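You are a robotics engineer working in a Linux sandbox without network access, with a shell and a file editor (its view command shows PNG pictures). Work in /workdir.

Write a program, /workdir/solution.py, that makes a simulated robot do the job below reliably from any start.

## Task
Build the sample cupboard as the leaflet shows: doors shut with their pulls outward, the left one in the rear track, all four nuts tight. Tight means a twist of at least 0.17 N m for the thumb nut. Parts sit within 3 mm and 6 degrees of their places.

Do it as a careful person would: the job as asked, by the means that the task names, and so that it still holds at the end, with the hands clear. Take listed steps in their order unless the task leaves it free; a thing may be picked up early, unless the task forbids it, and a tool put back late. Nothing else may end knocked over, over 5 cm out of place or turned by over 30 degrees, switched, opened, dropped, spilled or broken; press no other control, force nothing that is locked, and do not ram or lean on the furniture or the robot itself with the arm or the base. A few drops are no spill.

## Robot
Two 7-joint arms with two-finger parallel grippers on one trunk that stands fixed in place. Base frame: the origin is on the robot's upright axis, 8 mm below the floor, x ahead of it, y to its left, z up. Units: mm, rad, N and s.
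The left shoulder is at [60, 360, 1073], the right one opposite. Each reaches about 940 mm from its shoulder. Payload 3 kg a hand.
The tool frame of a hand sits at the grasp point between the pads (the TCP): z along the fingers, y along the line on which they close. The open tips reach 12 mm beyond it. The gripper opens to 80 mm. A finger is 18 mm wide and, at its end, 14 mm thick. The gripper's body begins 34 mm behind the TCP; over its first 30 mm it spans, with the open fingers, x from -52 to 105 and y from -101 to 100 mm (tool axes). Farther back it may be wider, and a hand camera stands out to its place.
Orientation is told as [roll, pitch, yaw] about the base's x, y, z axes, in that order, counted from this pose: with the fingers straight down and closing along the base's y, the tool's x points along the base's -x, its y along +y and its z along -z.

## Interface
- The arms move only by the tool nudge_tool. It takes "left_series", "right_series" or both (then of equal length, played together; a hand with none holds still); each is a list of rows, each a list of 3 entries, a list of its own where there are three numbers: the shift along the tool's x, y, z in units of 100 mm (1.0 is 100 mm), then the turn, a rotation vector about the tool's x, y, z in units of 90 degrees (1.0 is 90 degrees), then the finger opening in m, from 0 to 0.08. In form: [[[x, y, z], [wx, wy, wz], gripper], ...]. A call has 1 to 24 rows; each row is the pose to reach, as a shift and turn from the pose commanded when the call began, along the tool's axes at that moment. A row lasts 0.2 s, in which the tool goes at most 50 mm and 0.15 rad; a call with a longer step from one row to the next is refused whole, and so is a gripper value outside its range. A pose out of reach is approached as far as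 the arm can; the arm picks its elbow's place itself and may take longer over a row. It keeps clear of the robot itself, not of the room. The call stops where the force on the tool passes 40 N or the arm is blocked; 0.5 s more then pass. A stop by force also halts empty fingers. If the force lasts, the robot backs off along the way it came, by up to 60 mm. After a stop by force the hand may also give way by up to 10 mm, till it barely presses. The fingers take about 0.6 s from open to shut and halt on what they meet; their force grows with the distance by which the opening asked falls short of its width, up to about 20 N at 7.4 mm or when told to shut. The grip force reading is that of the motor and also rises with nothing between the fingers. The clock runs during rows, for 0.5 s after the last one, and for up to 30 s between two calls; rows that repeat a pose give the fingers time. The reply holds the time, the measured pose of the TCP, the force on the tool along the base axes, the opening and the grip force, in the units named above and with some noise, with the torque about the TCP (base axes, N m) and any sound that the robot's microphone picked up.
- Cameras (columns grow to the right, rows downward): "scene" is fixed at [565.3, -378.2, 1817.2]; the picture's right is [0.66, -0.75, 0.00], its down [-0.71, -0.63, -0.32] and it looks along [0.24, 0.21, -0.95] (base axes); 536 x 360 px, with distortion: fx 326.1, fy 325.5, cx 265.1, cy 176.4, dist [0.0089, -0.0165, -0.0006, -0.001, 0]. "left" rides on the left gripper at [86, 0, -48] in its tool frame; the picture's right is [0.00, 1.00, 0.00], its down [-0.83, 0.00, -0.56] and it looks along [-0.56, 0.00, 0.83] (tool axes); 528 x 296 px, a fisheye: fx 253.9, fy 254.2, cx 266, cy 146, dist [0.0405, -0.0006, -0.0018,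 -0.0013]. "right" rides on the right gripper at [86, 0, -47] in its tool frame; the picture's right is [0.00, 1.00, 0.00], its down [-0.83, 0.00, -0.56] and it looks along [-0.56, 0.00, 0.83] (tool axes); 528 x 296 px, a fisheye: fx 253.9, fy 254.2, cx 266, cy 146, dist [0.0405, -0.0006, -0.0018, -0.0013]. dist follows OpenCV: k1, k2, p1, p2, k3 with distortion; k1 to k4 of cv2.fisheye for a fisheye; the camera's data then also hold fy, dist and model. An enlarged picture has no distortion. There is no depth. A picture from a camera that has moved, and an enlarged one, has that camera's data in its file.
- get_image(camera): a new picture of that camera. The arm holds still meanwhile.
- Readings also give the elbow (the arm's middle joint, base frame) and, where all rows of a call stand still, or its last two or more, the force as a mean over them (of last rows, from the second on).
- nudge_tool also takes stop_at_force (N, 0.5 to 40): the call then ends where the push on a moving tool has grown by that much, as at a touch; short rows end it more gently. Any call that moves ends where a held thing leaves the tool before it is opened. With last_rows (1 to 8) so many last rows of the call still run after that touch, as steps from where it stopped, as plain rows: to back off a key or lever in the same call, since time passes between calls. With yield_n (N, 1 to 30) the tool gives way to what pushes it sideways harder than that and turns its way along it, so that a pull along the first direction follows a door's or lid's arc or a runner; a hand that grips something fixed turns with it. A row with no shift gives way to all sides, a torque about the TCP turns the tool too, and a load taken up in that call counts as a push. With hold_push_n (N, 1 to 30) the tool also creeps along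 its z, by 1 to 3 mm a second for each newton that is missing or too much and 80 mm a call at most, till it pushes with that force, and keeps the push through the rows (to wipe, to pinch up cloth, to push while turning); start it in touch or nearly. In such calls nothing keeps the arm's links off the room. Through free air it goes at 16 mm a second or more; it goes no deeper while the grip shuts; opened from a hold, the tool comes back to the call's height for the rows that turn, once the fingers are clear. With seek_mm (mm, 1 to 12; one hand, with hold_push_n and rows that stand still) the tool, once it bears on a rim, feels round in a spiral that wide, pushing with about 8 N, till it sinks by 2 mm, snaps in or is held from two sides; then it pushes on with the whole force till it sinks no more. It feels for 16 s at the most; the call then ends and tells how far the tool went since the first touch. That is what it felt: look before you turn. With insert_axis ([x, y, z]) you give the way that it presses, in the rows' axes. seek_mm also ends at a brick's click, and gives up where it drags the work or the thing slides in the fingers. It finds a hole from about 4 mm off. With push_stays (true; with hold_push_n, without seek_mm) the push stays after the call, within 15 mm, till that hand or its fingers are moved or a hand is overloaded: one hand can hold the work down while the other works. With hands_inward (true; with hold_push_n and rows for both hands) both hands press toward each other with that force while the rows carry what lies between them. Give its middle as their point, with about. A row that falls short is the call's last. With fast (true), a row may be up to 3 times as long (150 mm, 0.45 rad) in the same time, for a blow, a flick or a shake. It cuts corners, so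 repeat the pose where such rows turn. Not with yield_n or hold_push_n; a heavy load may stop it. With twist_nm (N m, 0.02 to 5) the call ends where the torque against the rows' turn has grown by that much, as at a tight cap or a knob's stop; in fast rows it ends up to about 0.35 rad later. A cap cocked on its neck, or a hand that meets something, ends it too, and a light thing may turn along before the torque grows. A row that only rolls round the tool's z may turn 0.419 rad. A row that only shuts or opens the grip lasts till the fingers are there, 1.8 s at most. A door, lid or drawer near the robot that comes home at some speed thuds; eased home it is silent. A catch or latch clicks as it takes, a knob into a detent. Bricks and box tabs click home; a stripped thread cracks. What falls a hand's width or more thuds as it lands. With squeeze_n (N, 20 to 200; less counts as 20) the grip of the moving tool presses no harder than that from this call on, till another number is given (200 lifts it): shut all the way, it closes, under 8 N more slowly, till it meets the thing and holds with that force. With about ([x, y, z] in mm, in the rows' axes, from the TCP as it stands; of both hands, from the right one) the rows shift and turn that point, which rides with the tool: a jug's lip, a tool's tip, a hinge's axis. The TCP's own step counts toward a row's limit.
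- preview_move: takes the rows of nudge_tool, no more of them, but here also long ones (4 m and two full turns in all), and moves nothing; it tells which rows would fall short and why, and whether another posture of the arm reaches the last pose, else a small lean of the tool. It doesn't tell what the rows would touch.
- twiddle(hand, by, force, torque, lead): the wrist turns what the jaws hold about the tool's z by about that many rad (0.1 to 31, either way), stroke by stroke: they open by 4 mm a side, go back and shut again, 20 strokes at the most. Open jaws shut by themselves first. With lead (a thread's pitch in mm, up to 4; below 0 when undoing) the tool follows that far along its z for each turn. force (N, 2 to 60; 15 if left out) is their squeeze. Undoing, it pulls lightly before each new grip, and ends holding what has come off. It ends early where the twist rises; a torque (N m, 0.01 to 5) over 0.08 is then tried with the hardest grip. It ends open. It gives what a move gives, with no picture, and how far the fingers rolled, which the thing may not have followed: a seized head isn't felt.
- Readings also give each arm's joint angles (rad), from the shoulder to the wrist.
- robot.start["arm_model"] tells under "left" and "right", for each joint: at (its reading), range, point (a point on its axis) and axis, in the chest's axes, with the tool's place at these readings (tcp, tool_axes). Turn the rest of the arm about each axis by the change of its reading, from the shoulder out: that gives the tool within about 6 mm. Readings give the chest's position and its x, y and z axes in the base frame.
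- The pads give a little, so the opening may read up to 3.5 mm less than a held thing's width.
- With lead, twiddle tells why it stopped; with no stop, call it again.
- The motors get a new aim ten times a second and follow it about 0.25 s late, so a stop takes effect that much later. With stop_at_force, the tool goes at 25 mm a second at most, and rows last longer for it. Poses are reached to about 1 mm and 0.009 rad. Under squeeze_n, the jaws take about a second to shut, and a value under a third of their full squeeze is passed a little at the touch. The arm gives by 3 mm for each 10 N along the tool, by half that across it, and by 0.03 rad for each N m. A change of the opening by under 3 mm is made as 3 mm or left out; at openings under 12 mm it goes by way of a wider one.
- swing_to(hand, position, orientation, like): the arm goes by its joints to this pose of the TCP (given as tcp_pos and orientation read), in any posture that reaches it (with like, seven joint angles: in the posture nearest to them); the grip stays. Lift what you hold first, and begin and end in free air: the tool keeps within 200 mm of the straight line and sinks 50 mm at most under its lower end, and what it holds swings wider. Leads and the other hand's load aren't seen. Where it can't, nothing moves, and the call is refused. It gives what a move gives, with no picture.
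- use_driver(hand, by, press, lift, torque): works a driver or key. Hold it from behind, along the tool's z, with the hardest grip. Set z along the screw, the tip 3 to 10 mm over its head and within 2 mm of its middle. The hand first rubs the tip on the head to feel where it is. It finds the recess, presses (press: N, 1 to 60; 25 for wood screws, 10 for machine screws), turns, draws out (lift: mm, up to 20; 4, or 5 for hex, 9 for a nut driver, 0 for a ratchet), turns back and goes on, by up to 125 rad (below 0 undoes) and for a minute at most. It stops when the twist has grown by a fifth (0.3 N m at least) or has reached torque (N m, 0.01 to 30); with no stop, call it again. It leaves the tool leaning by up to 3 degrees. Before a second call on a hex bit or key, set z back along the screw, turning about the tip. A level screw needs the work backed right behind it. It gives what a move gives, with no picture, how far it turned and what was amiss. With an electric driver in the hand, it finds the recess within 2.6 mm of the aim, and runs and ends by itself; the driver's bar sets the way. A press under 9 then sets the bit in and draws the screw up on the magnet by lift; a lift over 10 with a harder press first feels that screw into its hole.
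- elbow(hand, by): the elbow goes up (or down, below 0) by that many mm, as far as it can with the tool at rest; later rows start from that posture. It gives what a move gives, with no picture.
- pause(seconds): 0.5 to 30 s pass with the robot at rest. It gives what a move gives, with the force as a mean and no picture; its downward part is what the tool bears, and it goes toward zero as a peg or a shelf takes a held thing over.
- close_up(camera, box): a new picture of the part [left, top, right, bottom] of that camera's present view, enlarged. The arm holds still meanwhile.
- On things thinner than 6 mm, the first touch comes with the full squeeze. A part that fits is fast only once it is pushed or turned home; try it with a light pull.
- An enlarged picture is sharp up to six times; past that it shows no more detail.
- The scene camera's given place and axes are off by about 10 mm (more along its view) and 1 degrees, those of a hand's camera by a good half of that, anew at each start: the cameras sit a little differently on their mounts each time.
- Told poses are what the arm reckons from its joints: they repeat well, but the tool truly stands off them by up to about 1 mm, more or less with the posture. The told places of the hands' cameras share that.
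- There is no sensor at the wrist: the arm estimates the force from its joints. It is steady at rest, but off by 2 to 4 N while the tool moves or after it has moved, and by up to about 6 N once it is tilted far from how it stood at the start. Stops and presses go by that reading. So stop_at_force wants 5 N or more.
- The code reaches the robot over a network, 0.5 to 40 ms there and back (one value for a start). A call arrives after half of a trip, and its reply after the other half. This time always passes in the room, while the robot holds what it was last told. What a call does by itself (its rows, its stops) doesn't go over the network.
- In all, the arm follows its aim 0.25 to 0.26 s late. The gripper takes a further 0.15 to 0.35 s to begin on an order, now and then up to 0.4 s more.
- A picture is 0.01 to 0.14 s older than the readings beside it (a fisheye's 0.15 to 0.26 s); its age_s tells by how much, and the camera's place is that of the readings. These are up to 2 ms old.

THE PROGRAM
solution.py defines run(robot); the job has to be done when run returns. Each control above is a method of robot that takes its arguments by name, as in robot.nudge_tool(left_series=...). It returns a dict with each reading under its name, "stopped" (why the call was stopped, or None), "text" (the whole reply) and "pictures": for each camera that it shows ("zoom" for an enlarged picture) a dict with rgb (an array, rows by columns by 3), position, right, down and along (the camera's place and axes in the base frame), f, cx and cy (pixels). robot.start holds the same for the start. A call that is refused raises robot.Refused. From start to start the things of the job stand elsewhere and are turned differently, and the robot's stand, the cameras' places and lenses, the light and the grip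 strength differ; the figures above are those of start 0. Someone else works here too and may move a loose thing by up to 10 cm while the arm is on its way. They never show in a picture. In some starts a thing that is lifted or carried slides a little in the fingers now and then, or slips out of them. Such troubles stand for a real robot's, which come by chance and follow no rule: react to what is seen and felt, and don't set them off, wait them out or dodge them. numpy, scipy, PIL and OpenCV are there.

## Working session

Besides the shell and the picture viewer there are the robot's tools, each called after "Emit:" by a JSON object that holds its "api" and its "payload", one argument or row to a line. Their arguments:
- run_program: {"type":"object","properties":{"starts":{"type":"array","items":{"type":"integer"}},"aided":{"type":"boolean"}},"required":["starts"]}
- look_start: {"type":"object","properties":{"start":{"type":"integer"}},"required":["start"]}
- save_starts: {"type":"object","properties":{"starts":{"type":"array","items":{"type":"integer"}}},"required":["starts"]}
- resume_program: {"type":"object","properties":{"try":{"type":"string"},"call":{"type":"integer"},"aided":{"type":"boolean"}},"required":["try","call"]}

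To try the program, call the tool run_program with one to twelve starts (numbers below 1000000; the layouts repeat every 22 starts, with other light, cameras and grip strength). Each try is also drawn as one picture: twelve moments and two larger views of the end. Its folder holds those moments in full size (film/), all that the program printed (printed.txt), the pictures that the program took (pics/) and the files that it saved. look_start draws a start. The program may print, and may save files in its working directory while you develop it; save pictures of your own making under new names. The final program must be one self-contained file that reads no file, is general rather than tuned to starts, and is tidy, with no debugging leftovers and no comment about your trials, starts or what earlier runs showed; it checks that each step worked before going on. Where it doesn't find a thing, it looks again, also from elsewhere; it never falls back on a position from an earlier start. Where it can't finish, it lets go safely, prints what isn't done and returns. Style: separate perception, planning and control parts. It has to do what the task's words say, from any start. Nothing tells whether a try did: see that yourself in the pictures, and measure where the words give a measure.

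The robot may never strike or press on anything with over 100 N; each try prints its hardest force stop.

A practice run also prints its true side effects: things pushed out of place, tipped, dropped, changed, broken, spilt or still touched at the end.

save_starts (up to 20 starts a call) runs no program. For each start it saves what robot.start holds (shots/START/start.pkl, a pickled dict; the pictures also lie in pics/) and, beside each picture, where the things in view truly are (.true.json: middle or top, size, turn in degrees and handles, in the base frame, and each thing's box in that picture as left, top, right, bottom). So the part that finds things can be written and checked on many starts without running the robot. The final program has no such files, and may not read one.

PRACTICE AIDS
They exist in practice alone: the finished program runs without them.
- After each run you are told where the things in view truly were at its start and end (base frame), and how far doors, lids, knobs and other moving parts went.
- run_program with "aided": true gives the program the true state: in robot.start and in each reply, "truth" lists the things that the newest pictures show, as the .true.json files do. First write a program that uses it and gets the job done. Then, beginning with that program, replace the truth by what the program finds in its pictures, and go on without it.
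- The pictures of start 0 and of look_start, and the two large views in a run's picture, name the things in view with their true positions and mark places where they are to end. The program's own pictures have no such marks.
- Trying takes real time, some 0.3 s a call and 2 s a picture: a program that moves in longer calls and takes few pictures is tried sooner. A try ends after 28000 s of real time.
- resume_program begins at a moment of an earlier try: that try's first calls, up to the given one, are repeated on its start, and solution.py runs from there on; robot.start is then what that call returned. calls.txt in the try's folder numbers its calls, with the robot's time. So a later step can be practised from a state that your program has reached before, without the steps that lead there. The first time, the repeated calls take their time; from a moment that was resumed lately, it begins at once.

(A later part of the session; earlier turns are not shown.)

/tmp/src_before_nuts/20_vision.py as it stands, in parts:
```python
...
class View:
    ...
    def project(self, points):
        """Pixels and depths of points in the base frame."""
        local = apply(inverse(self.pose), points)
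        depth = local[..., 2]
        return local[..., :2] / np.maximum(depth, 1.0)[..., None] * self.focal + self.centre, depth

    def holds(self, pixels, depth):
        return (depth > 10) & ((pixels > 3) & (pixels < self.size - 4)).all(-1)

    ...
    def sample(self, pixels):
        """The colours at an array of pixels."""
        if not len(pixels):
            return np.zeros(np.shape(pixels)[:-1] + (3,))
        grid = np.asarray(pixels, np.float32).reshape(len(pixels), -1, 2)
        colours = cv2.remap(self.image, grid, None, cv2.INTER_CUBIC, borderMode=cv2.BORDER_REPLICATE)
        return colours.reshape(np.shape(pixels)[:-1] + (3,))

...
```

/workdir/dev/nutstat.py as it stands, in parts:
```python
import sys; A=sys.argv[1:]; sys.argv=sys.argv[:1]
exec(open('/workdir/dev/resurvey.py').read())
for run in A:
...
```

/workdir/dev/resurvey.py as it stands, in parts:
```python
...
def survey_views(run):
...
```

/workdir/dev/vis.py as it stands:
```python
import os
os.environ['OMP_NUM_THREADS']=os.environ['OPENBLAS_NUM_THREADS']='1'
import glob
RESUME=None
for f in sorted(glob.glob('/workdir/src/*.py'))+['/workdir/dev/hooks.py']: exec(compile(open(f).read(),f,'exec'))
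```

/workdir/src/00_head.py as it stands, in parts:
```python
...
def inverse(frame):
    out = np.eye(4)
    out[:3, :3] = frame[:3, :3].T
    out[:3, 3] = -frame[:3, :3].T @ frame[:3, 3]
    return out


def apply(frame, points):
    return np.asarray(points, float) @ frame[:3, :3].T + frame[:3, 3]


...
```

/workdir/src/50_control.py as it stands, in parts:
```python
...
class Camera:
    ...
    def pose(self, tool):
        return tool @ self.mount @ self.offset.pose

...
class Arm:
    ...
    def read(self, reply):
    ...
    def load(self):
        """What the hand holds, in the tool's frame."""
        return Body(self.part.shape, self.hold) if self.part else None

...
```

View /tmp/m.png

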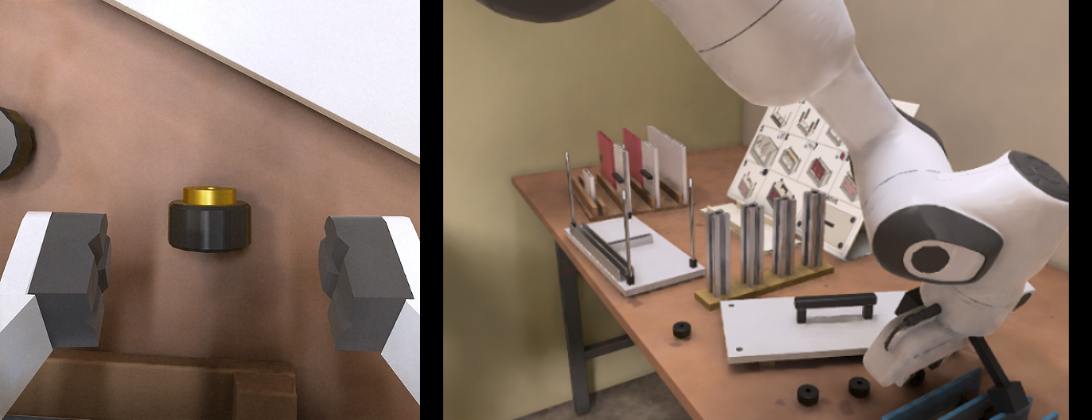

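```bash
cd /workdir && python3 -c "
import json,glob
n=set()
for f in glob.glob('shots/*/pics/000_scene.true.json'):
    d=json.load(open(f)); d=d if isinstance(d,list) else list(d.values())[0]
    n|={t['name'] for t in d}
print(n)"; cat > /tmp/t.py <<'E'
import sys; sys.argv=sys.argv[:1]
exec(open('/workdir/dev/resurvey.py').read())
ims=[]
for run in [r.split('/')[-1] for r in sorted(glob.glob('/workdir/runs/01[68]_*'))]:
    job,looks,truth=survey_views(run); tiles=[v for vs in looks for v in vs[:-1]]; sc=job.scene
    y0=apply(inverse(sc.corner),np.concatenate([t.corners for t in sc.things]))[:,1].min()
    X,Y=np.meshgrid(np.arange(500,-20,-2.5),np.arange(y0+150,y0-400,-2.5),indexing='ij'); P=apply(sc.corner,np.dstack([X,Y,0*X+5]))
    im=np.zeros(X.shape+(3,)); 
    for v in sorted(tiles,key=lambda v:-v.pose[1,3]):
        px,d=v.project(P); m=v.holds(px,d); im[m]=v.sample(px)[m]
    im=np.uint8(im.clip(0,255))[:,:,::-1].copy(); im[:,60]=(0,255,0); im[::4,80]=(0,255,0); im[::4,100]=(0,255,0); cv2.putText(im,'%s %.0f'%(run[-3:],y0),(2,12),0,0.45,(0,255,255)); ims.append(im)
ims+=[0*ims[0]]*2
cv2.imwrite('/tmp/m.png',np.vstack([np.hstack([i[:208,:220] for i in ims[k:k+6]]) for k in range(0,24,6)]))
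E
python3 /tmp/t.py
```

```text
Traceback (most recent call last):
  File "<string>", line 6, in <module>
    n|={t['name'] for t in d}
                           ^
TypeError: 'float' object is not iterable
```

View /tmp/m.png

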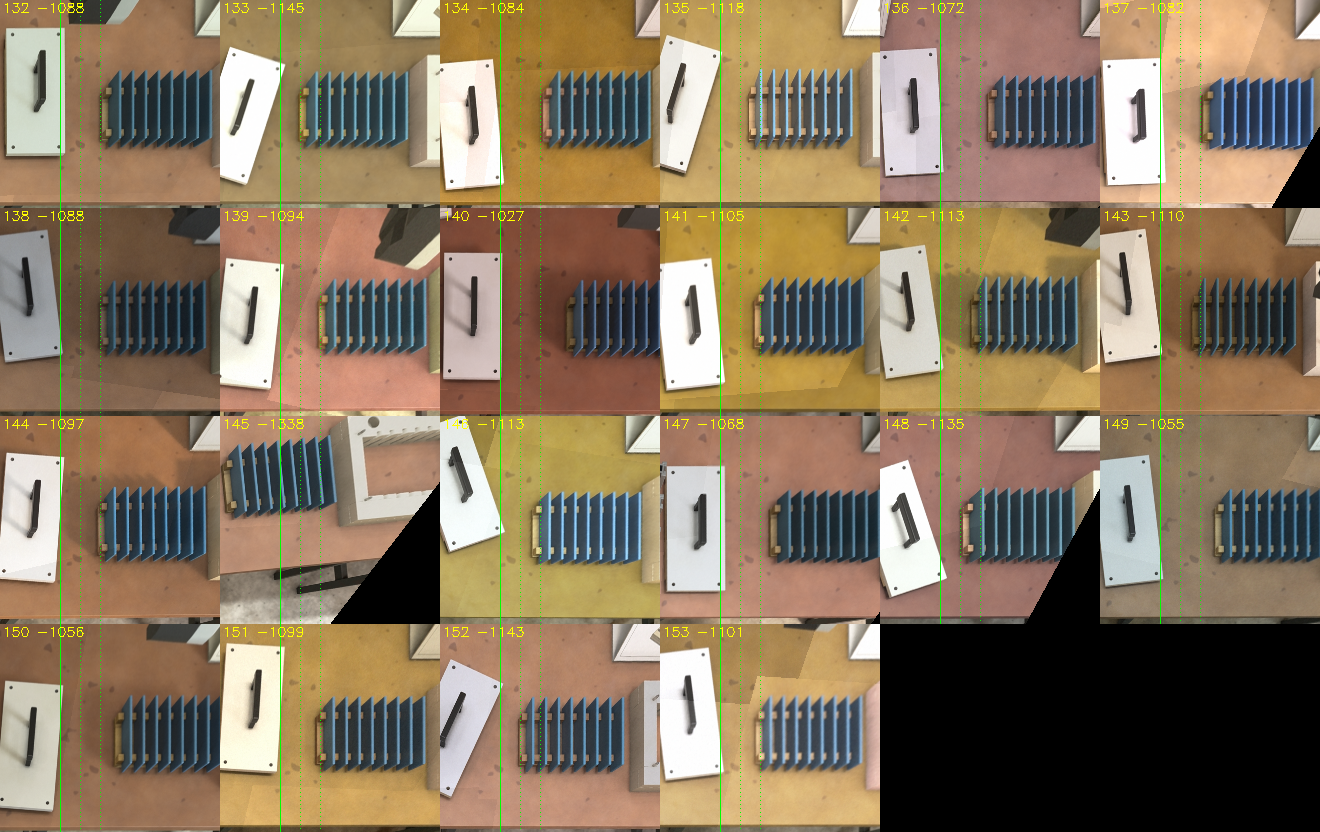

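```bash
cd /workdir && wc -l src/* && cat src/14_solids.py src/16_cupboard.py
```

```text
   118 src/00_head.py
   239 src/10_shapes.py
    79 src/12_robot.py
    41 src/14_solids.py
   164 src/16_cupboard.py
   332 src/20_vision.py
   334 src/30_search.py
   546 src/40_plan.py
   218 src/50_control.py
    51 src/52_mover.py
   201 src/54_survey.py
   213 src/56_fitter.py
   147 src/60_job.py
  2683 total
class Solids:
    """The solids of some bodies as rounded boxes, for measuring clearances."""

    def __init__(self, bodies):
        self.centres = np.concatenate([apply(b.pose, b.shape.solids.mean(1)) for b in bodies])
        self.axes = np.concatenate([np.broadcast_to(b.pose[:3, :3].T, (len(b.shape.solids), 3, 3)) for b in bodies])
        self.radii = np.concatenate([b.shape.rounding for b in bodies])
        sizes = np.concatenate([b.shape.solids[:, 1] - b.shape.solids[:, 0] for b in bodies])
        self.halves = sizes / 2 - self.radii[:, None]
        self.reach = (np.abs(self.axes) * self.halves[:, :, None]).sum(1) + self.radii[:, None]

    def nearest(self, chosen, points):
        """The point of each chosen box that is nearest to a point."""
        axes, centres, halves = self.axes[chosen], self.centres[chosen], self.halves[chosen]
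        local = np.einsum("nij,nj->ni", axes, points - centres).clip(-halves, halves)
        return centres + np.einsum("nij,ni->nj", axes, local)

    def clearance(self, other, enough=40.0):
        """The least gap to the other solids, below zero where they overlap, and enough at the most."""
        apart = np.abs(self.centres[:, None] - other.centres) - self.reach[:, None] - other.reach
        mine, theirs = np.nonzero((apart < enough).all(2))
        if not len(mine):
            return enough
        there = other.centres[theirs]
        for _ in range(3):
            here = self.nearest(mine, there)
            there = other.nearest(theirs, here)
        crossed = np.cross(self.axes[mine][:, :, None], other.axes[theirs][:, None]).reshape(-1, 9, 3)
        ways = np.concatenate([self.axes[mine], other.axes[theirs], crossed, (there - here)[:, None]], axis=1)
        ways = unit(ways + 1e-6 * UP)
        gaps = np.abs(np.einsum("nkj,nj->nk", ways, other.centres[theirs] - self.centres[mine]))
        for solids, chosen in ((self, mine), (other, theirs)):
            gaps -= (np.abs(ways @ solids.axes[chosen].transpose(0, 2, 1)) * solids.halves[chosen][:, None]).sum(2)
            gaps -= solids.radii[chosen][:, None]
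        return min(enough, gaps.max(1).min())


def clearance(bodies, others, enough=40.0):
    return Solids(bodies).clearance(Solids(others), enough) if bodies and others else enough


# ======================================================================
# The cupboard and the workplace
# ======================================================================

SAG = 15.0              # how far a part may have slid down in the fingers
THREAD = 6.5            # how far a nut is screwed down its rod
TOLERANCE = (2.7, 0.1)  # how far a fitted part may be off its place, and turned


class Trouble(Exception):
    """A step didn't work out."""


class Missing(Trouble):
    """A part isn't where it should be."""

    def __init__(self, part, how="isn't where it was"):
        super().__init__(f"the {part.shape.name} {how}")
        self.part = part


class Slipped(Missing):
    """A part has left the fingers."""


@dataclass(eq=False)
class Seat:
    """A part's place on the base.

    depth is how far the part goes down in its close fit, and posts are the seats
    of the posts whose slots guide it. It goes down slide mm along its x from its
    place, and is let go drop mm over it.
    """
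    name: str
    shape: Shape
    pose: np.ndarray
    depth: float
    posts: tuple = ()
    slide: float = 0.0
    drop: float = 0.0

    @property
    def hover(self):
        """The height, a little over the rods, at which the part waits to be measured."""
        return ROD_TIP + 12 + SAG - self.pose[2, 3]


CORNERS = ("rear left", "rear right", "front left", "front right")
POST_SEATS = [Seat(f"{name} post", POST, at(x + 0.3 * np.sign(x), y + 0.3 * np.sign(y), FLOOR), 14, drop=8)
              for name, (x, y) in zip(CORNERS, ROD_PLACES)]
BACK_SEAT = Seat("back panel", BACK, at(0, 55, FLOOR), POST_HEIGHT, tuple(POST_SEATS[:2]))
SIDE_SEATS = [Seat("left side panel", SIDE, at(-135, 0, FLOOR, np.pi / 2), POST_HEIGHT, tuple(POST_SEATS[::2]), drop=10),
              Seat("right side panel", SIDE, at(135, 0, FLOOR, -np.pi / 2), POST_HEIGHT, tuple(POST_SEATS[1::2]), drop=10)]
DIVIDER_SEAT = Seat("divider", DIVIDER, at(0, -0.8, FLOOR, np.pi / 2), 15)
SHELF_SEAT = Seat("shelf", SHELF, at(0, 0, FLOOR + 68.3), POST_HEIGHT - 68.3, drop=11)
DOOR_SEATS = [Seat("left door", DOOR, at(-57.8, -49.2, FLOOR + 2), 18, slide=4),
              Seat("right door", DOOR, at(57.8, -60.8, FLOOR + 2, np.pi), 18, slide=4)]
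TOP_SEAT = Seat("top", TOP, at(0, 0, FLOOR + POST_HEIGHT), ROD_TIP - FLOOR - POST_HEIGHT)
NUT_SEATS = [Seat(f"{name} nut", NUT, at(x, y, ROOF), ROD_TIP - ROOF, drop=THREAD - 0.5)
             for name, (x, y) in zip(CORNERS, ROD_PLACES)]
WALL_SEATS = [*POST_SEATS, BACK_SEAT, *SIDE_SEATS]
STEPS = [POST_SEATS, [BACK_SEAT], SIDE_SEATS, [DIVIDER_SEAT], [SHELF_SEAT],
         DOOR_SEATS[:1], DOOR_SEATS[1:], [TOP_SEAT], NUT_SEATS]


def is_in_place(part, frame, play=0.0):
    """Whether a part that is seen at frame is at its supposed pose, or up to play mm over it."""
    if frame is None:
        return False
    miss = apply(frame, part.shape.middle) - part.middle
    miss[2] -= np.clip(miss[2], 0, play)
    return np.linalg.norm(miss) < TOLERANCE[0] and distance(part.pose, frame)[1] < TOLERANCE[1]


TABLE = Shape("table", [block((0, 900), (-2500, 0), (-40, -1))])
WALL = Shape("wall", [block((-900, 900), (-12, 100), (-700, 1200))])


class Scene:
    """What is known of the things on the table."""

    def __init__(self, base):
        self.base = base
        self.table = base.pose[2, 3]
        self.room = []          # the table and the wall at its left end
        self.fixtures = []      # things that are no part of the cupboard
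        self.loose = []         # parts that are still to go in
        self.fitted = {}        # the part in each seat

    @property
    def cupboard(self):
        return [self.base, *self.fitted.values()]

    @property
    def things(self):
        return [*self.cupboard, *self.loose, *self.fixtures]

    @property
    def obstacles(self):
        return self.things + self.room

    @property
    def corner(self):
        """The table's front left corner, x pointing to its back."""
        return self.room[0].pose

    def edge_gap(self, body):
        """How far a body keeps from the table's front edge."""
        return apply(inverse(self.corner), body.corners)[:, 0].min()

    def is_over_base(self, body):
        return self.base.spans(body.middle)

    def is_on_table(self, body):
        """Whether a body stands upright on the bare table."""
        return body.pose[2, 3] < self.table + 4

    def spots_round(self, point, reach):
        """A grid of points a little over the table, and over the cupboard once that has its top."""
        spots = (np.r_[point[:2] + shift, self.table + 20] for shift in itertools.product(range(-reach, reach + 1, 30), repeat=2))
        return np.array([spot + ROOF * UP * (TOP_SEAT in self.fitted and self.base.spans(spot))
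                         for spot in spots if self.room[0].spans(spot)])

    def spare(self, shape):
        return [part for part in self.loose if part.shape is shape]

    def fit(self, seat, part):
        self.loose.remove(part)
        self.fitted[seat] = part

    def unfit(self, seat, frame):
        """Takes note that the part for a seat isn't in it, but at frame."""
        self.loose.append(self.fitted.pop(seat))
        self.loose[-1].pose = frame

    def group_of(self, body):
        """The bodies that move with this one; the first carries the others."""
        groups = [[carrier, *[part for part in self.loose if carrier.carries(part)]]
                  for carrier in self.fixtures if carrier.shape in (RACK, STAND)]
        return next((group for group in [self.cupboard, *groups] if body in group), [body])

    def note(self, body, frame):
        """Takes note that a body is at frame; its group has slid along with it."""
        group = self.group_of(body)
        shift = frame @ inverse(body.pose)
        if body is not group[0]:
            shift = at(*frame[:2, 3], yaw=yaw_of(shift)) @ at(*-body.pose[:2, 3])
        for member in group:
            member.pose = shift @ member.pose
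        body.pose = frame

    def place_of(self, seat):
        """The pose in which a part goes down into its seat."""
        place = self.base.pose @ seat.pose
        if not seat.posts:
            return place
        mouths = []
        for post in (self.fitted[post_seat] for post_seat in seat.posts):
            slots = [(10.4 * x, 10.4 * y, POST_HEIGHT) for x, y in ((1, 0), (0, 1), (-1, 0), (0, -1))]
            mouths.append(min(apply(inverse(place) @ post.pose, slots), key=lambda mouth: abs(mouth[0])))
        middle, run = np.mean(mouths, axis=0), mouths[1] - mouths[0]
        return place @ at(*middle[:2], yaw=np.arctan(run[1] / run[0]))
```

```bash
cd /workdir && cat src/00_head.py src/10_shapes.py src/12_robot.py
```

```text
"""Builds the sample cupboard with two arms.

The file has five parts: geometry, the kit's shapes, perception, planning and
control; the job at its end ties them together. Units are mm, rad, N and s.
A pose is a 4 x 4 matrix; unless said otherwise it is given in the base frame.
"""
import itertools
from contextlib import suppress
from dataclasses import dataclass, field, replace
from functools import cache, cached_property

import cv2
import numpy as np
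from scipy.spatial import cKDTree
from scipy.spatial.transform import Rotation

# ======================================================================
# Geometry
# ======================================================================

UP = np.array([0.0, 0.0, 1.0])
SIDES = ("left", "right")
FINGERS_DOWN = np.diag([-1.0, 1.0, -1.0, 1.0])


def pose(shift=(0, 0, 0), turn=(0, 0, 0)):
    """The pose with this position and rotation vector."""
    out = np.eye(4)
    out[:3, :3] = cv2.Rodrigues(np.array(turn, float))[0]
    out[:3, 3] = shift
    return out


def at(x=0.0, y=0.0, z=0.0, yaw=0.0):
    return pose((x, y, z), (0, 0, yaw))


def raised(frame, height):
    return at(z=height) @ frame


def inverse(frame):
    out = np.eye(4)
    out[:3, :3] = frame[:3, :3].T
    out[:3, 3] = -frame[:3, :3].T @ frame[:3, 3]
    return out


def apply(frame, points):
    return np.asarray(points, float) @ frame[:3, :3].T + frame[:3, 3]


def turn_of(frame):
    return Rotation.from_matrix(frame[:3, :3]).as_rotvec()


def yaw_of(frame):
    return np.arctan2(frame[1, 0], frame[0, 0])


def tilt_of(frame):
    return np.arccos(np.clip(frame[2, 2], -1, 1))


def upright(frame):
    return at(*frame[:3, 3], yaw=yaw_of(frame))


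def wrap(angle, period=2 * np.pi):
    return (angle + period / 2) % period - period / 2


def even_turns(count):
    return tuple(2 * np.pi * k / count for k in range(count))


def unit(vectors):
    return vectors / (np.linalg.norm(vectors, axis=-1, keepdims=True) + 1e-12)


def step_between(start, end):
    """Shift and turn from one pose to another, along the first one's axes."""
    relative = inverse(start) @ end
    return np.r_[relative[:3, 3], turn_of(relative)]


def stepped(frame, step):
    return frame @ pose(step[:3], step[3:])


def distance(start, end):
    """How far two poses are apart: (mm, rad)."""
    step = step_between(start, end)
    return np.linalg.norm(step[:3]), np.linalg.norm(step[3:])


def between(start, end, length, angle):
    """Poses on the straight way to end, no farther apart than length and angle."""
    step = step_between(start, end)
    count = int(max(1, np.ceil(np.linalg.norm(step[:3]) / length),
                    np.ceil(np.linalg.norm(step[3:]) / angle)))
    return [stepped(start, step * k / count) for k in range(1, count + 1)]


def without(things, *unwanted):
    return [thing for thing in things if thing not in unwanted]


def placed(frame, position):
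    """The same orientation at another position."""
    return at(*(position - frame[:3, 3])) @ frame


def spun(frame, yaw):
    """The pose turned on the spot about the upright."""
    return placed(at(yaw=yaw) @ frame, frame[:3, 3])


# ======================================================================
# The kit's shapes
# ======================================================================


def span(value):
    """A (low, high) pair, or a width that is centred on zero."""
    return (-value / 2, value / 2) if np.isscalar(value) else tuple(sorted(value))


def block(x, y, z):
    return np.array([span(x), span(y), span(z)], float).T


def around(middle, width):
    return middle - width / 2, middle + width / 2


class Shape:
    """Blocks and upright cylinders, with the edges that a camera sees of them.

    The origin is the middle of the foot. rods are (x, y, radius, low, high),
    rings are (centre, radius, axis) and lines are pairs of points on a face.
    The true edges stray from these by about roughness.
    """

    def __init__(self, name, blocks=(), rods=(), rings=(), lines=(), symmetry=2, roughness=0.12):
        self.name, self.symmetry, self.roughness = name, symmetry, roughness
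        self.blocks = np.array(blocks, float).reshape(-1, 2, 3)
        self.rods = np.array(rods, float).reshape(-1, 5)
        self.solids = np.array(list(self.blocks) + [
            block(around(x, 2 * r), around(y, 2 * r), (low, high)) for x, y, r, low, high in rods])
        self.low, self.high = self.solids[:, 0].min(0), self.solids[:, 1].max(0)
        self.middle = (self.low + self.high) / 2
        self.height = self.high[2]
        self.corners = np.array(list(itertools.product(*zip(self.low, self.high))))
        self.rounding = np.r_[np.zeros(len(self.blocks)), np.ptp(self.solids[len(self.blocks):], axis=1).min(1) / 2]
        self.rings, self.lines = rings, lines

    @cached_property
    def pieces(self):
        pieces = [edge for low, high in self.blocks for edge in self._block_edges(low, high)]
        pieces += [self._line(*ends) for ends in self.lines]
        pieces += [arc for ring in self.rings for arc in self._ring(*ring)]
        return [piece for piece in pieces if len(piece[0])]

    @cached_property
    def edges(self):
        return self._joined(self.pieces)

    @staticmethod
    def _joined(pieces):
        numbers = [np.full(len(points), k) for k, (points, _) in enumerate(pieces)]
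        return (np.concatenate([p for p, _ in pieces]), np.concatenate([t for _, t in pieces]),
                np.concatenate(numbers))

    @staticmethod
    def _line(start, end):
        start, end = np.array(start, float), np.array(end, float)
        length, tangent = np.linalg.norm(end - start), unit(end - start)
        along = np.linspace(1, length - 1, int(length - 0.9) if length > 3.5 else 0)
        return start + along[:, None] * tangent, np.tile(tangent, (len(along), 1))

    @staticmethod
    def _ring(centre, radius, axis):
        first, second = np.eye(3)[(axis + 1) % 3], np.eye(3)[(axis + 2) % 3]
        angles = np.linspace(0, 2 * np.pi, 4 * int(2 * radius + 0.1), endpoint=False)
        for arc in np.split(angles[:, None], 4):
            yield (np.array(centre) + radius * (np.cos(arc) * first + np.sin(arc) * second),
                   np.cos(arc) * second - np.sin(arc) * first)

    def _block_edges(self, low, high):
        """The stretches of a block's edges that stick out of the whole shape."""
        for axis in range(3):
            others = [k for k in range(3) if k != axis]
            for corner in itertools.product(*[(low[k], high[k]) for k in others]):
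                start, end = low.copy(), high.copy()
                start[others] = end[others] = corner
                points, tangents = self._line(start, end)
                filled = np.zeros(len(points), int)
                for signs in itertools.product((-0.2, 0.2), repeat=2):
                    probe = points[:, None].copy()
                    probe[:, 0, others] += signs
                    filled += ((probe > self.blocks[:, 0]) & (probe < self.blocks[:, 1])).all(2).any(1)
                yield points[filled == 1], tangents[filled == 1]

    def edges_from(self, eye):
        """Points, tangents and edge numbers, with the cylinders' outlines as seen from eye."""
        if not len(self.rods):
            return self.edges
        pieces = list(self.pieces)
        for x, y, radius, low, high in self.rods:
            towards = np.arctan2(eye[1] - y, eye[0] - x)
            half = np.arccos(min(1.0, radius / (np.hypot(eye[0] - x, eye[1] - y) + 1e-9)))
            for angle in (towards - half, towards + half):
                u, v = x + radius * np.cos(angle), y + radius * np.sin(angle)
                pieces.append(self._line((u, v, low), (u, v, high)))
        return self._joined(pieces)

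    def hides(self, points, eye, margin):
        """Which points the shape, grown by margin, hides from eye."""
        ray = eye - points
        ray[np.abs(ray) < 1e-9] = 1e-9

        def crossing(low, high, origin, way):
            a, b = (low - margin - origin) / way, (high + margin - origin) / way
            return np.maximum(np.minimum(a, b).max(-1), 0), np.minimum(np.maximum(a, b).min(-1), 1)

        hidden = np.zeros(len(points), bool)
        near = np.flatnonzero(np.less(*crossing(self.low, self.high, points, ray)))
        if not len(near):
            return hidden
        points, ray = points[near], ray[near]
        hit = np.less(*crossing(self.blocks[:, 0], self.blocks[:, 1], points[:, None], ray[:, None])).any(1)
        for x, y, radius, low, high in self.rods:
            enter, leave = crossing(low, high, points[:, 2:], ray[:, 2:])
            offset, square = points[:, :2] - (x, y), (ray[:, :2] ** 2).sum(1)
            closest = np.clip(-(offset * ray[:, :2]).sum(1) / square, enter, leave)
            gap = np.linalg.norm(offset + closest[:, None] * ray[:, :2], axis=1)
            hit |= (enter < leave) & (gap < radius + margin)
        hidden[near] = hit
        return hidden


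@dataclass(eq=False)
class Body:
    """A shape at a pose."""
    shape: Shape
    pose: np.ndarray

    @property
    def middle(self):
        return apply(self.pose, self.shape.middle)

    @property
    def corners(self):
        return apply(self.pose, self.shape.corners)

    def spans(self, point):
        """Whether the point lies over or under this body."""
        point = apply(inverse(self.pose), point)
        return bool(((point > self.shape.low) & (point < self.shape.high))[:2].all())

    def carries(self, part):
        """Whether the part stands on this body."""
        foot = apply(inverse(self.pose), part.pose[:3, 3]) - 4 * UP
        return bool(((foot > self.shape.low) & (foot < self.shape.high)).all()) and tilt_of(part.pose) < 0.2


def fluted_panel(name, width, height, flutes, blocks=(), rings=(), symmetry=2):
    """A twin-wall panel; the mouths of its flutes show in its upper and lower edge."""
    pitch = (width - 1.25) / flutes
    lines = []
    for k, z in itertools.product(range(flutes), (0, height)):
        left, right = around((k - (flutes - 1) / 2) * pitch, pitch - 1.25)
        mouth = [(left, -2.75, z), (right, -2.75, z), (right, 2.75, z), (left, 2.75, z)]
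        lines += list(zip(mouth, mouth[1:] + mouth[:1]))
    return Shape(name, [block(width, 8, (0, height)), *blocks], rings=rings, lines=lines, symmetry=symmetry)


FLOOR = 15.0            # the base plate's upper face above the table
ROD_TIP = 169.0
ROD_PLACES = [(x, y) for y in (55.0, -55.0) for x in (-135.0, 135.0)]
POST_HEIGHT = 130.0
ROOF = FLOOR + POST_HEIGHT + 10     # the top's upper face
SIGNS = (-1, 1)

# The cupboard's front is towards -y; its left side, seen from there, towards -x.
BASE = Shape(
    "base",
    [block(299.7, 139.7, (3.7, FLOOR))]
    + [block(around(x, 9.7), around(y, 9.7), (FLOOR, FLOOR + 14)) for x, y in ROD_PLACES]
    + [block(241.8, around(y, 1.95), (FLOOR, FLOOR + 20)) for y in (-66.6, -55, -43.4)]
    + [block(around(6 * s, 1.95), (-43, 40.5), (FLOOR, FLOOR + 15)) for s in SIGNS]
    + [block(13.95, (40.5, 42.4), (FLOOR, FLOOR + 15))],
    rods=[(x, y, 2.95, FLOOR + 14, ROD_TIP - 1.5) for x, y in ROD_PLACES],
    rings=[((x, y, ROD_TIP - 0.3), 2.0, 2) for x, y in ROD_PLACES], symmetry=1)
POST = Shape(
    "corner post",
    [block((4.7 * a, 12.8 * a), (4.7 * b, 12.8 * b), (0, POST_HEIGHT)) for a in SIGNS for b in SIGNS]
    + [block((5.5 * s, 8 * s), 16, (0, POST_HEIGHT)) for s in SIGNS]
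    + [block(16, (5.5 * s, 8 * s), (0, POST_HEIGHT)) for s in SIGNS], symmetry=4)
BACK = fluted_panel("back panel", 252.4, 129.4, 15)
SIDE = fluted_panel("side panel", 92.4, 129.4, 5, [block(59.8, (-16, -4), (61.3, 68.3))], symmetry=1)
DIVIDER = fluted_panel("divider", 78, 68, 5)
DOOR = fluted_panel("door", 128, 126, 8, symmetry=1,
                    rings=[((-42, 4.1 * s, 63), r, 1) for s in SIGNS for r in (8.4, 11.5)])
PANELS = (BACK, SIDE, DIVIDER, DOOR)
SHELF = Shape("shelf", [block(258, 80, (0, 8))] + [block(199.6, (34.2 * s, 38.9 * s), (8, 24)) for s in SIGNS])
TOP = Shape(
    "top",
    [block(299.7, 139.7, (0, 10)), block(110, 13.2, (32.8, 45.8))]
    + [block(around(46 * s, 11.4), 11.4, (10, 32.8)) for s in SIGNS]
    + [block(236, around(y, 2), (-8, 0)) for y in (-68.4, -41.6)],
    rings=[((x, y, 10), 4.05, 2) for x, y in ROD_PLACES], symmetry=1)
NUT = Shape("thumb nut", rods=[(0, 0, 11.75, 4.8, 15.3), (0, 0, 8, 0, 16)], symmetry=0, roughness=0.4,
            rings=[((0, 0, z), radius, 2) for z, radius in ((15.3, 11.75), (16, 3.1), (4.8, 11.75), (0, 7.8), (0, 3.1))])
RACK_SLOTS = (-93, -31, 31, 93)
RACK = Shape("rack", [block(250, 216, (0, 8))]
             + [block(250, around(y + 9.8 * s, 9.8), (8, 30)) for y in RACK_SLOTS for s in SIGNS])
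PEGS = (-90, -30, 30, 90)
STAND = Shape("stand", [block(240, 47.6, (0, 12))] + [block(around(x, 7.5), 7.5, (12, 37)) for x in PEGS])
BEARER = Shape("bearer", [block(240, 24, (0, 5))] + [block(around(100 * s, 20), 112, (0, 14)) for s in SIGNS])
LEAFLET = Shape("leaflet", [block(424, (0, 2), (0, 303))])

# The edges that tell a part's front from its back.
TELLTALES = {
    BASE: Shape("tracks", BASE.blocks[5:8]),
    SIDE: Shape("ledge", SIDE.blocks[1:]),
    DOOR: Shape("pull", [block(1, 1, (62, 63))], rings=DOOR.rings),
    TOP: Shape("rail", TOP.blocks[4:5]),
}
HALF_TURN = at(yaw=np.pi)

# A nut rests upright, on its side or upside down; its footing is the point under the knob's middle.
NUT_RESTS = [at(z=level) @ pose(turn=(0, k * np.pi / 2, 0)) @ at(z=-10) for k, level in enumerate((10, 11.75, 6))]


def rest_of(frame):
    """The way of resting into which a nut settles from that pose."""
    return NUT_RESTS[round(tilt_of(frame) / (np.pi / 2))]


def footing(frame):
    return frame @ inverse(rest_of(frame))


def is_fallen(part):
    return part.shape is NUT and rest_of(part.pose) is not NUT_RESTS[0]


# How the kit comes: each group's first member carries the others.
RACKED = [Body(RACK, at()), Body(DIVIDER, at(30, RACK_SLOTS[0], 9)), Body(BACK, at(0, RACK_SLOTS[3], 9))] + [
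    Body(shape, at(x, y, 9)) for shape, x in ((SIDE, 80), (DOOR, -62)) for y in RACK_SLOTS[1:3]]
STANDING = [Body(STAND, at())] + [Body(POST, at(x, 0, 12)) for x in PEGS]
LEANING_LEAFLET = Body(LEAFLET, pose((0, 0, 2), (-np.pi / 6, 0, 0)))
KIT = [RACKED, STANDING, [Body(SHELF, at())], [Body(TOP, at(z=14))]]


# ======================================================================
# The robot's shapes
# ======================================================================

FINGER_TIP = 10.0       # how far the pads reach beyond the TCP
PAD_MIDDLE = 2.5
PAD_REAR = -5.3
WRIST_TO_TCP = 207.0
WRIST_OFFSET = 88.0
ELBOW_OFFSET = 82.5
UPPER_ARM_LENGTH = 316.0
FOREARM_LENGTH = 384.0
ELBOW_SIZE = 128.0      # the elbow's middle keeps at least so far from a wall

PALM = Shape("palm", [block(48, 203, (-66, -33.5)), block(64, 203, (-105, -60)), block((-53, 0), 90, (-100, -44))],
             rods=[(0, 0, 48, -WRIST_TO_TCP - 95, -70)])
CAMERA = Shape("camera", [block((20, 106), 64, (-95, -33.5))], rods=[(45, 45 * s, 24, -150, -100) for s in SIGNS])
# Seen from the wrist, the elbow lies towards -z and the other arm towards +y.
WRIST = Shape("wrist", rods=[(0, 0, 52, -135, 65)])
FOREARM = Shape("forearm", rods=[(0, 90, 42, -270, 40), (0, 45, 52, -330, -130), (0, 0, 62, -FOREARM_LENGTH - 60, -150)])
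UPPER_ARM = Shape("upper arm", rods=[(0, 0, 90, 0, UPPER_ARM_LENGTH + 90)])


@cache
def fingers(gap):
    return Shape("fingers", [block(width, (s * (gap / 2 + inner), s * (gap / 2 + outer)), z) for s in SIGNS
                             for width, inner, outer, z in ((18, 0, 14, (PAD_REAR, FINGER_TIP)),
                                                            (20, 7, 21, (-14, -5)), (22, 7, 27, (-34, -14)))])


@cache
def finger_marks(gap):
    """The edges of the fingertips that the hand's own camera sees clearly."""
    lines = [((9, 1, FINGER_TIP), (9, 13, FINGER_TIP)), ((9, 9.1, PAD_REAR), (9, 9.1, 9)),
             ((9, 14, PAD_REAR), (9, 14, 8)), ((-9, 0, PAD_REAR), (-9, 7, PAD_REAR)),
             ((9, 0, PAD_REAR), (9, 8, PAD_REAR))]
    return Shape("finger marks", [block(1, 1, (-60, -59))],
                 lines=[[(x, s * (gap / 2 + y), z) for x, y, z in line] for s in SIGNS for line in lines])


class Chain:
    """An arm's joints, from the model that the robot tells."""

    def __init__(self, model, chest, tool):
        self.zero, self.tool = np.array(model["at"]), tool
        self.points, self.axes = apply(chest, model["point"]), unit(np.array(model["axis"]) @ chest[:3, :3].T)
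        self.ranges = np.array(model["range"])

    def allows(self, joints):
        return (np.abs(joints - self.ranges.mean(1)) < np.ptp(self.ranges, axis=1) / 2 - 0.03).all()

    def forward(self, joints):
        """The tool's pose, the elbow, and how each joint moves the tool."""
        moved, points, axes = np.eye(4), [], []
        for point, axis, angle in zip(self.points, self.axes, joints - self.zero):
            points.append(apply(moved, point))
            axes.append(moved[:3, :3] @ axis)
            moved = moved @ pose(point, axis * angle) @ pose(-point)
        tool = moved @ self.tool
        return tool, points[3], np.c_[np.cross(axes, tool[:3, 3] - points), axes].T

    def reach(self, joints, goal):
        """The joint angles and the elbow at a nearby pose, reached as rows do it: with the least change."""
        for _ in range(3):
            tool, elbow, slope = self.forward(joints)
            joints = joints + np.linalg.pinv(slope) @ np.r_[(goal - tool)[:3, 3], turn_of(goal @ inverse(tool))]
        return joints, elbow

    def swivels(self, joints, sign):
        """Joint angles and elbows as the arm swivels one way round with its tool at rest."""
        tool, _, slope = self.forward(joints)
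        way = sign * np.linalg.svd(slope)[2][-1]
        for _ in range(8):
            idle = np.linalg.svd(self.forward(joints)[2])[2][-1]
            way = idle * np.sign(idle @ way)
            joints, elbow = self.reach(joints + 0.28 * way, tool)
            yield joints, elbow
```

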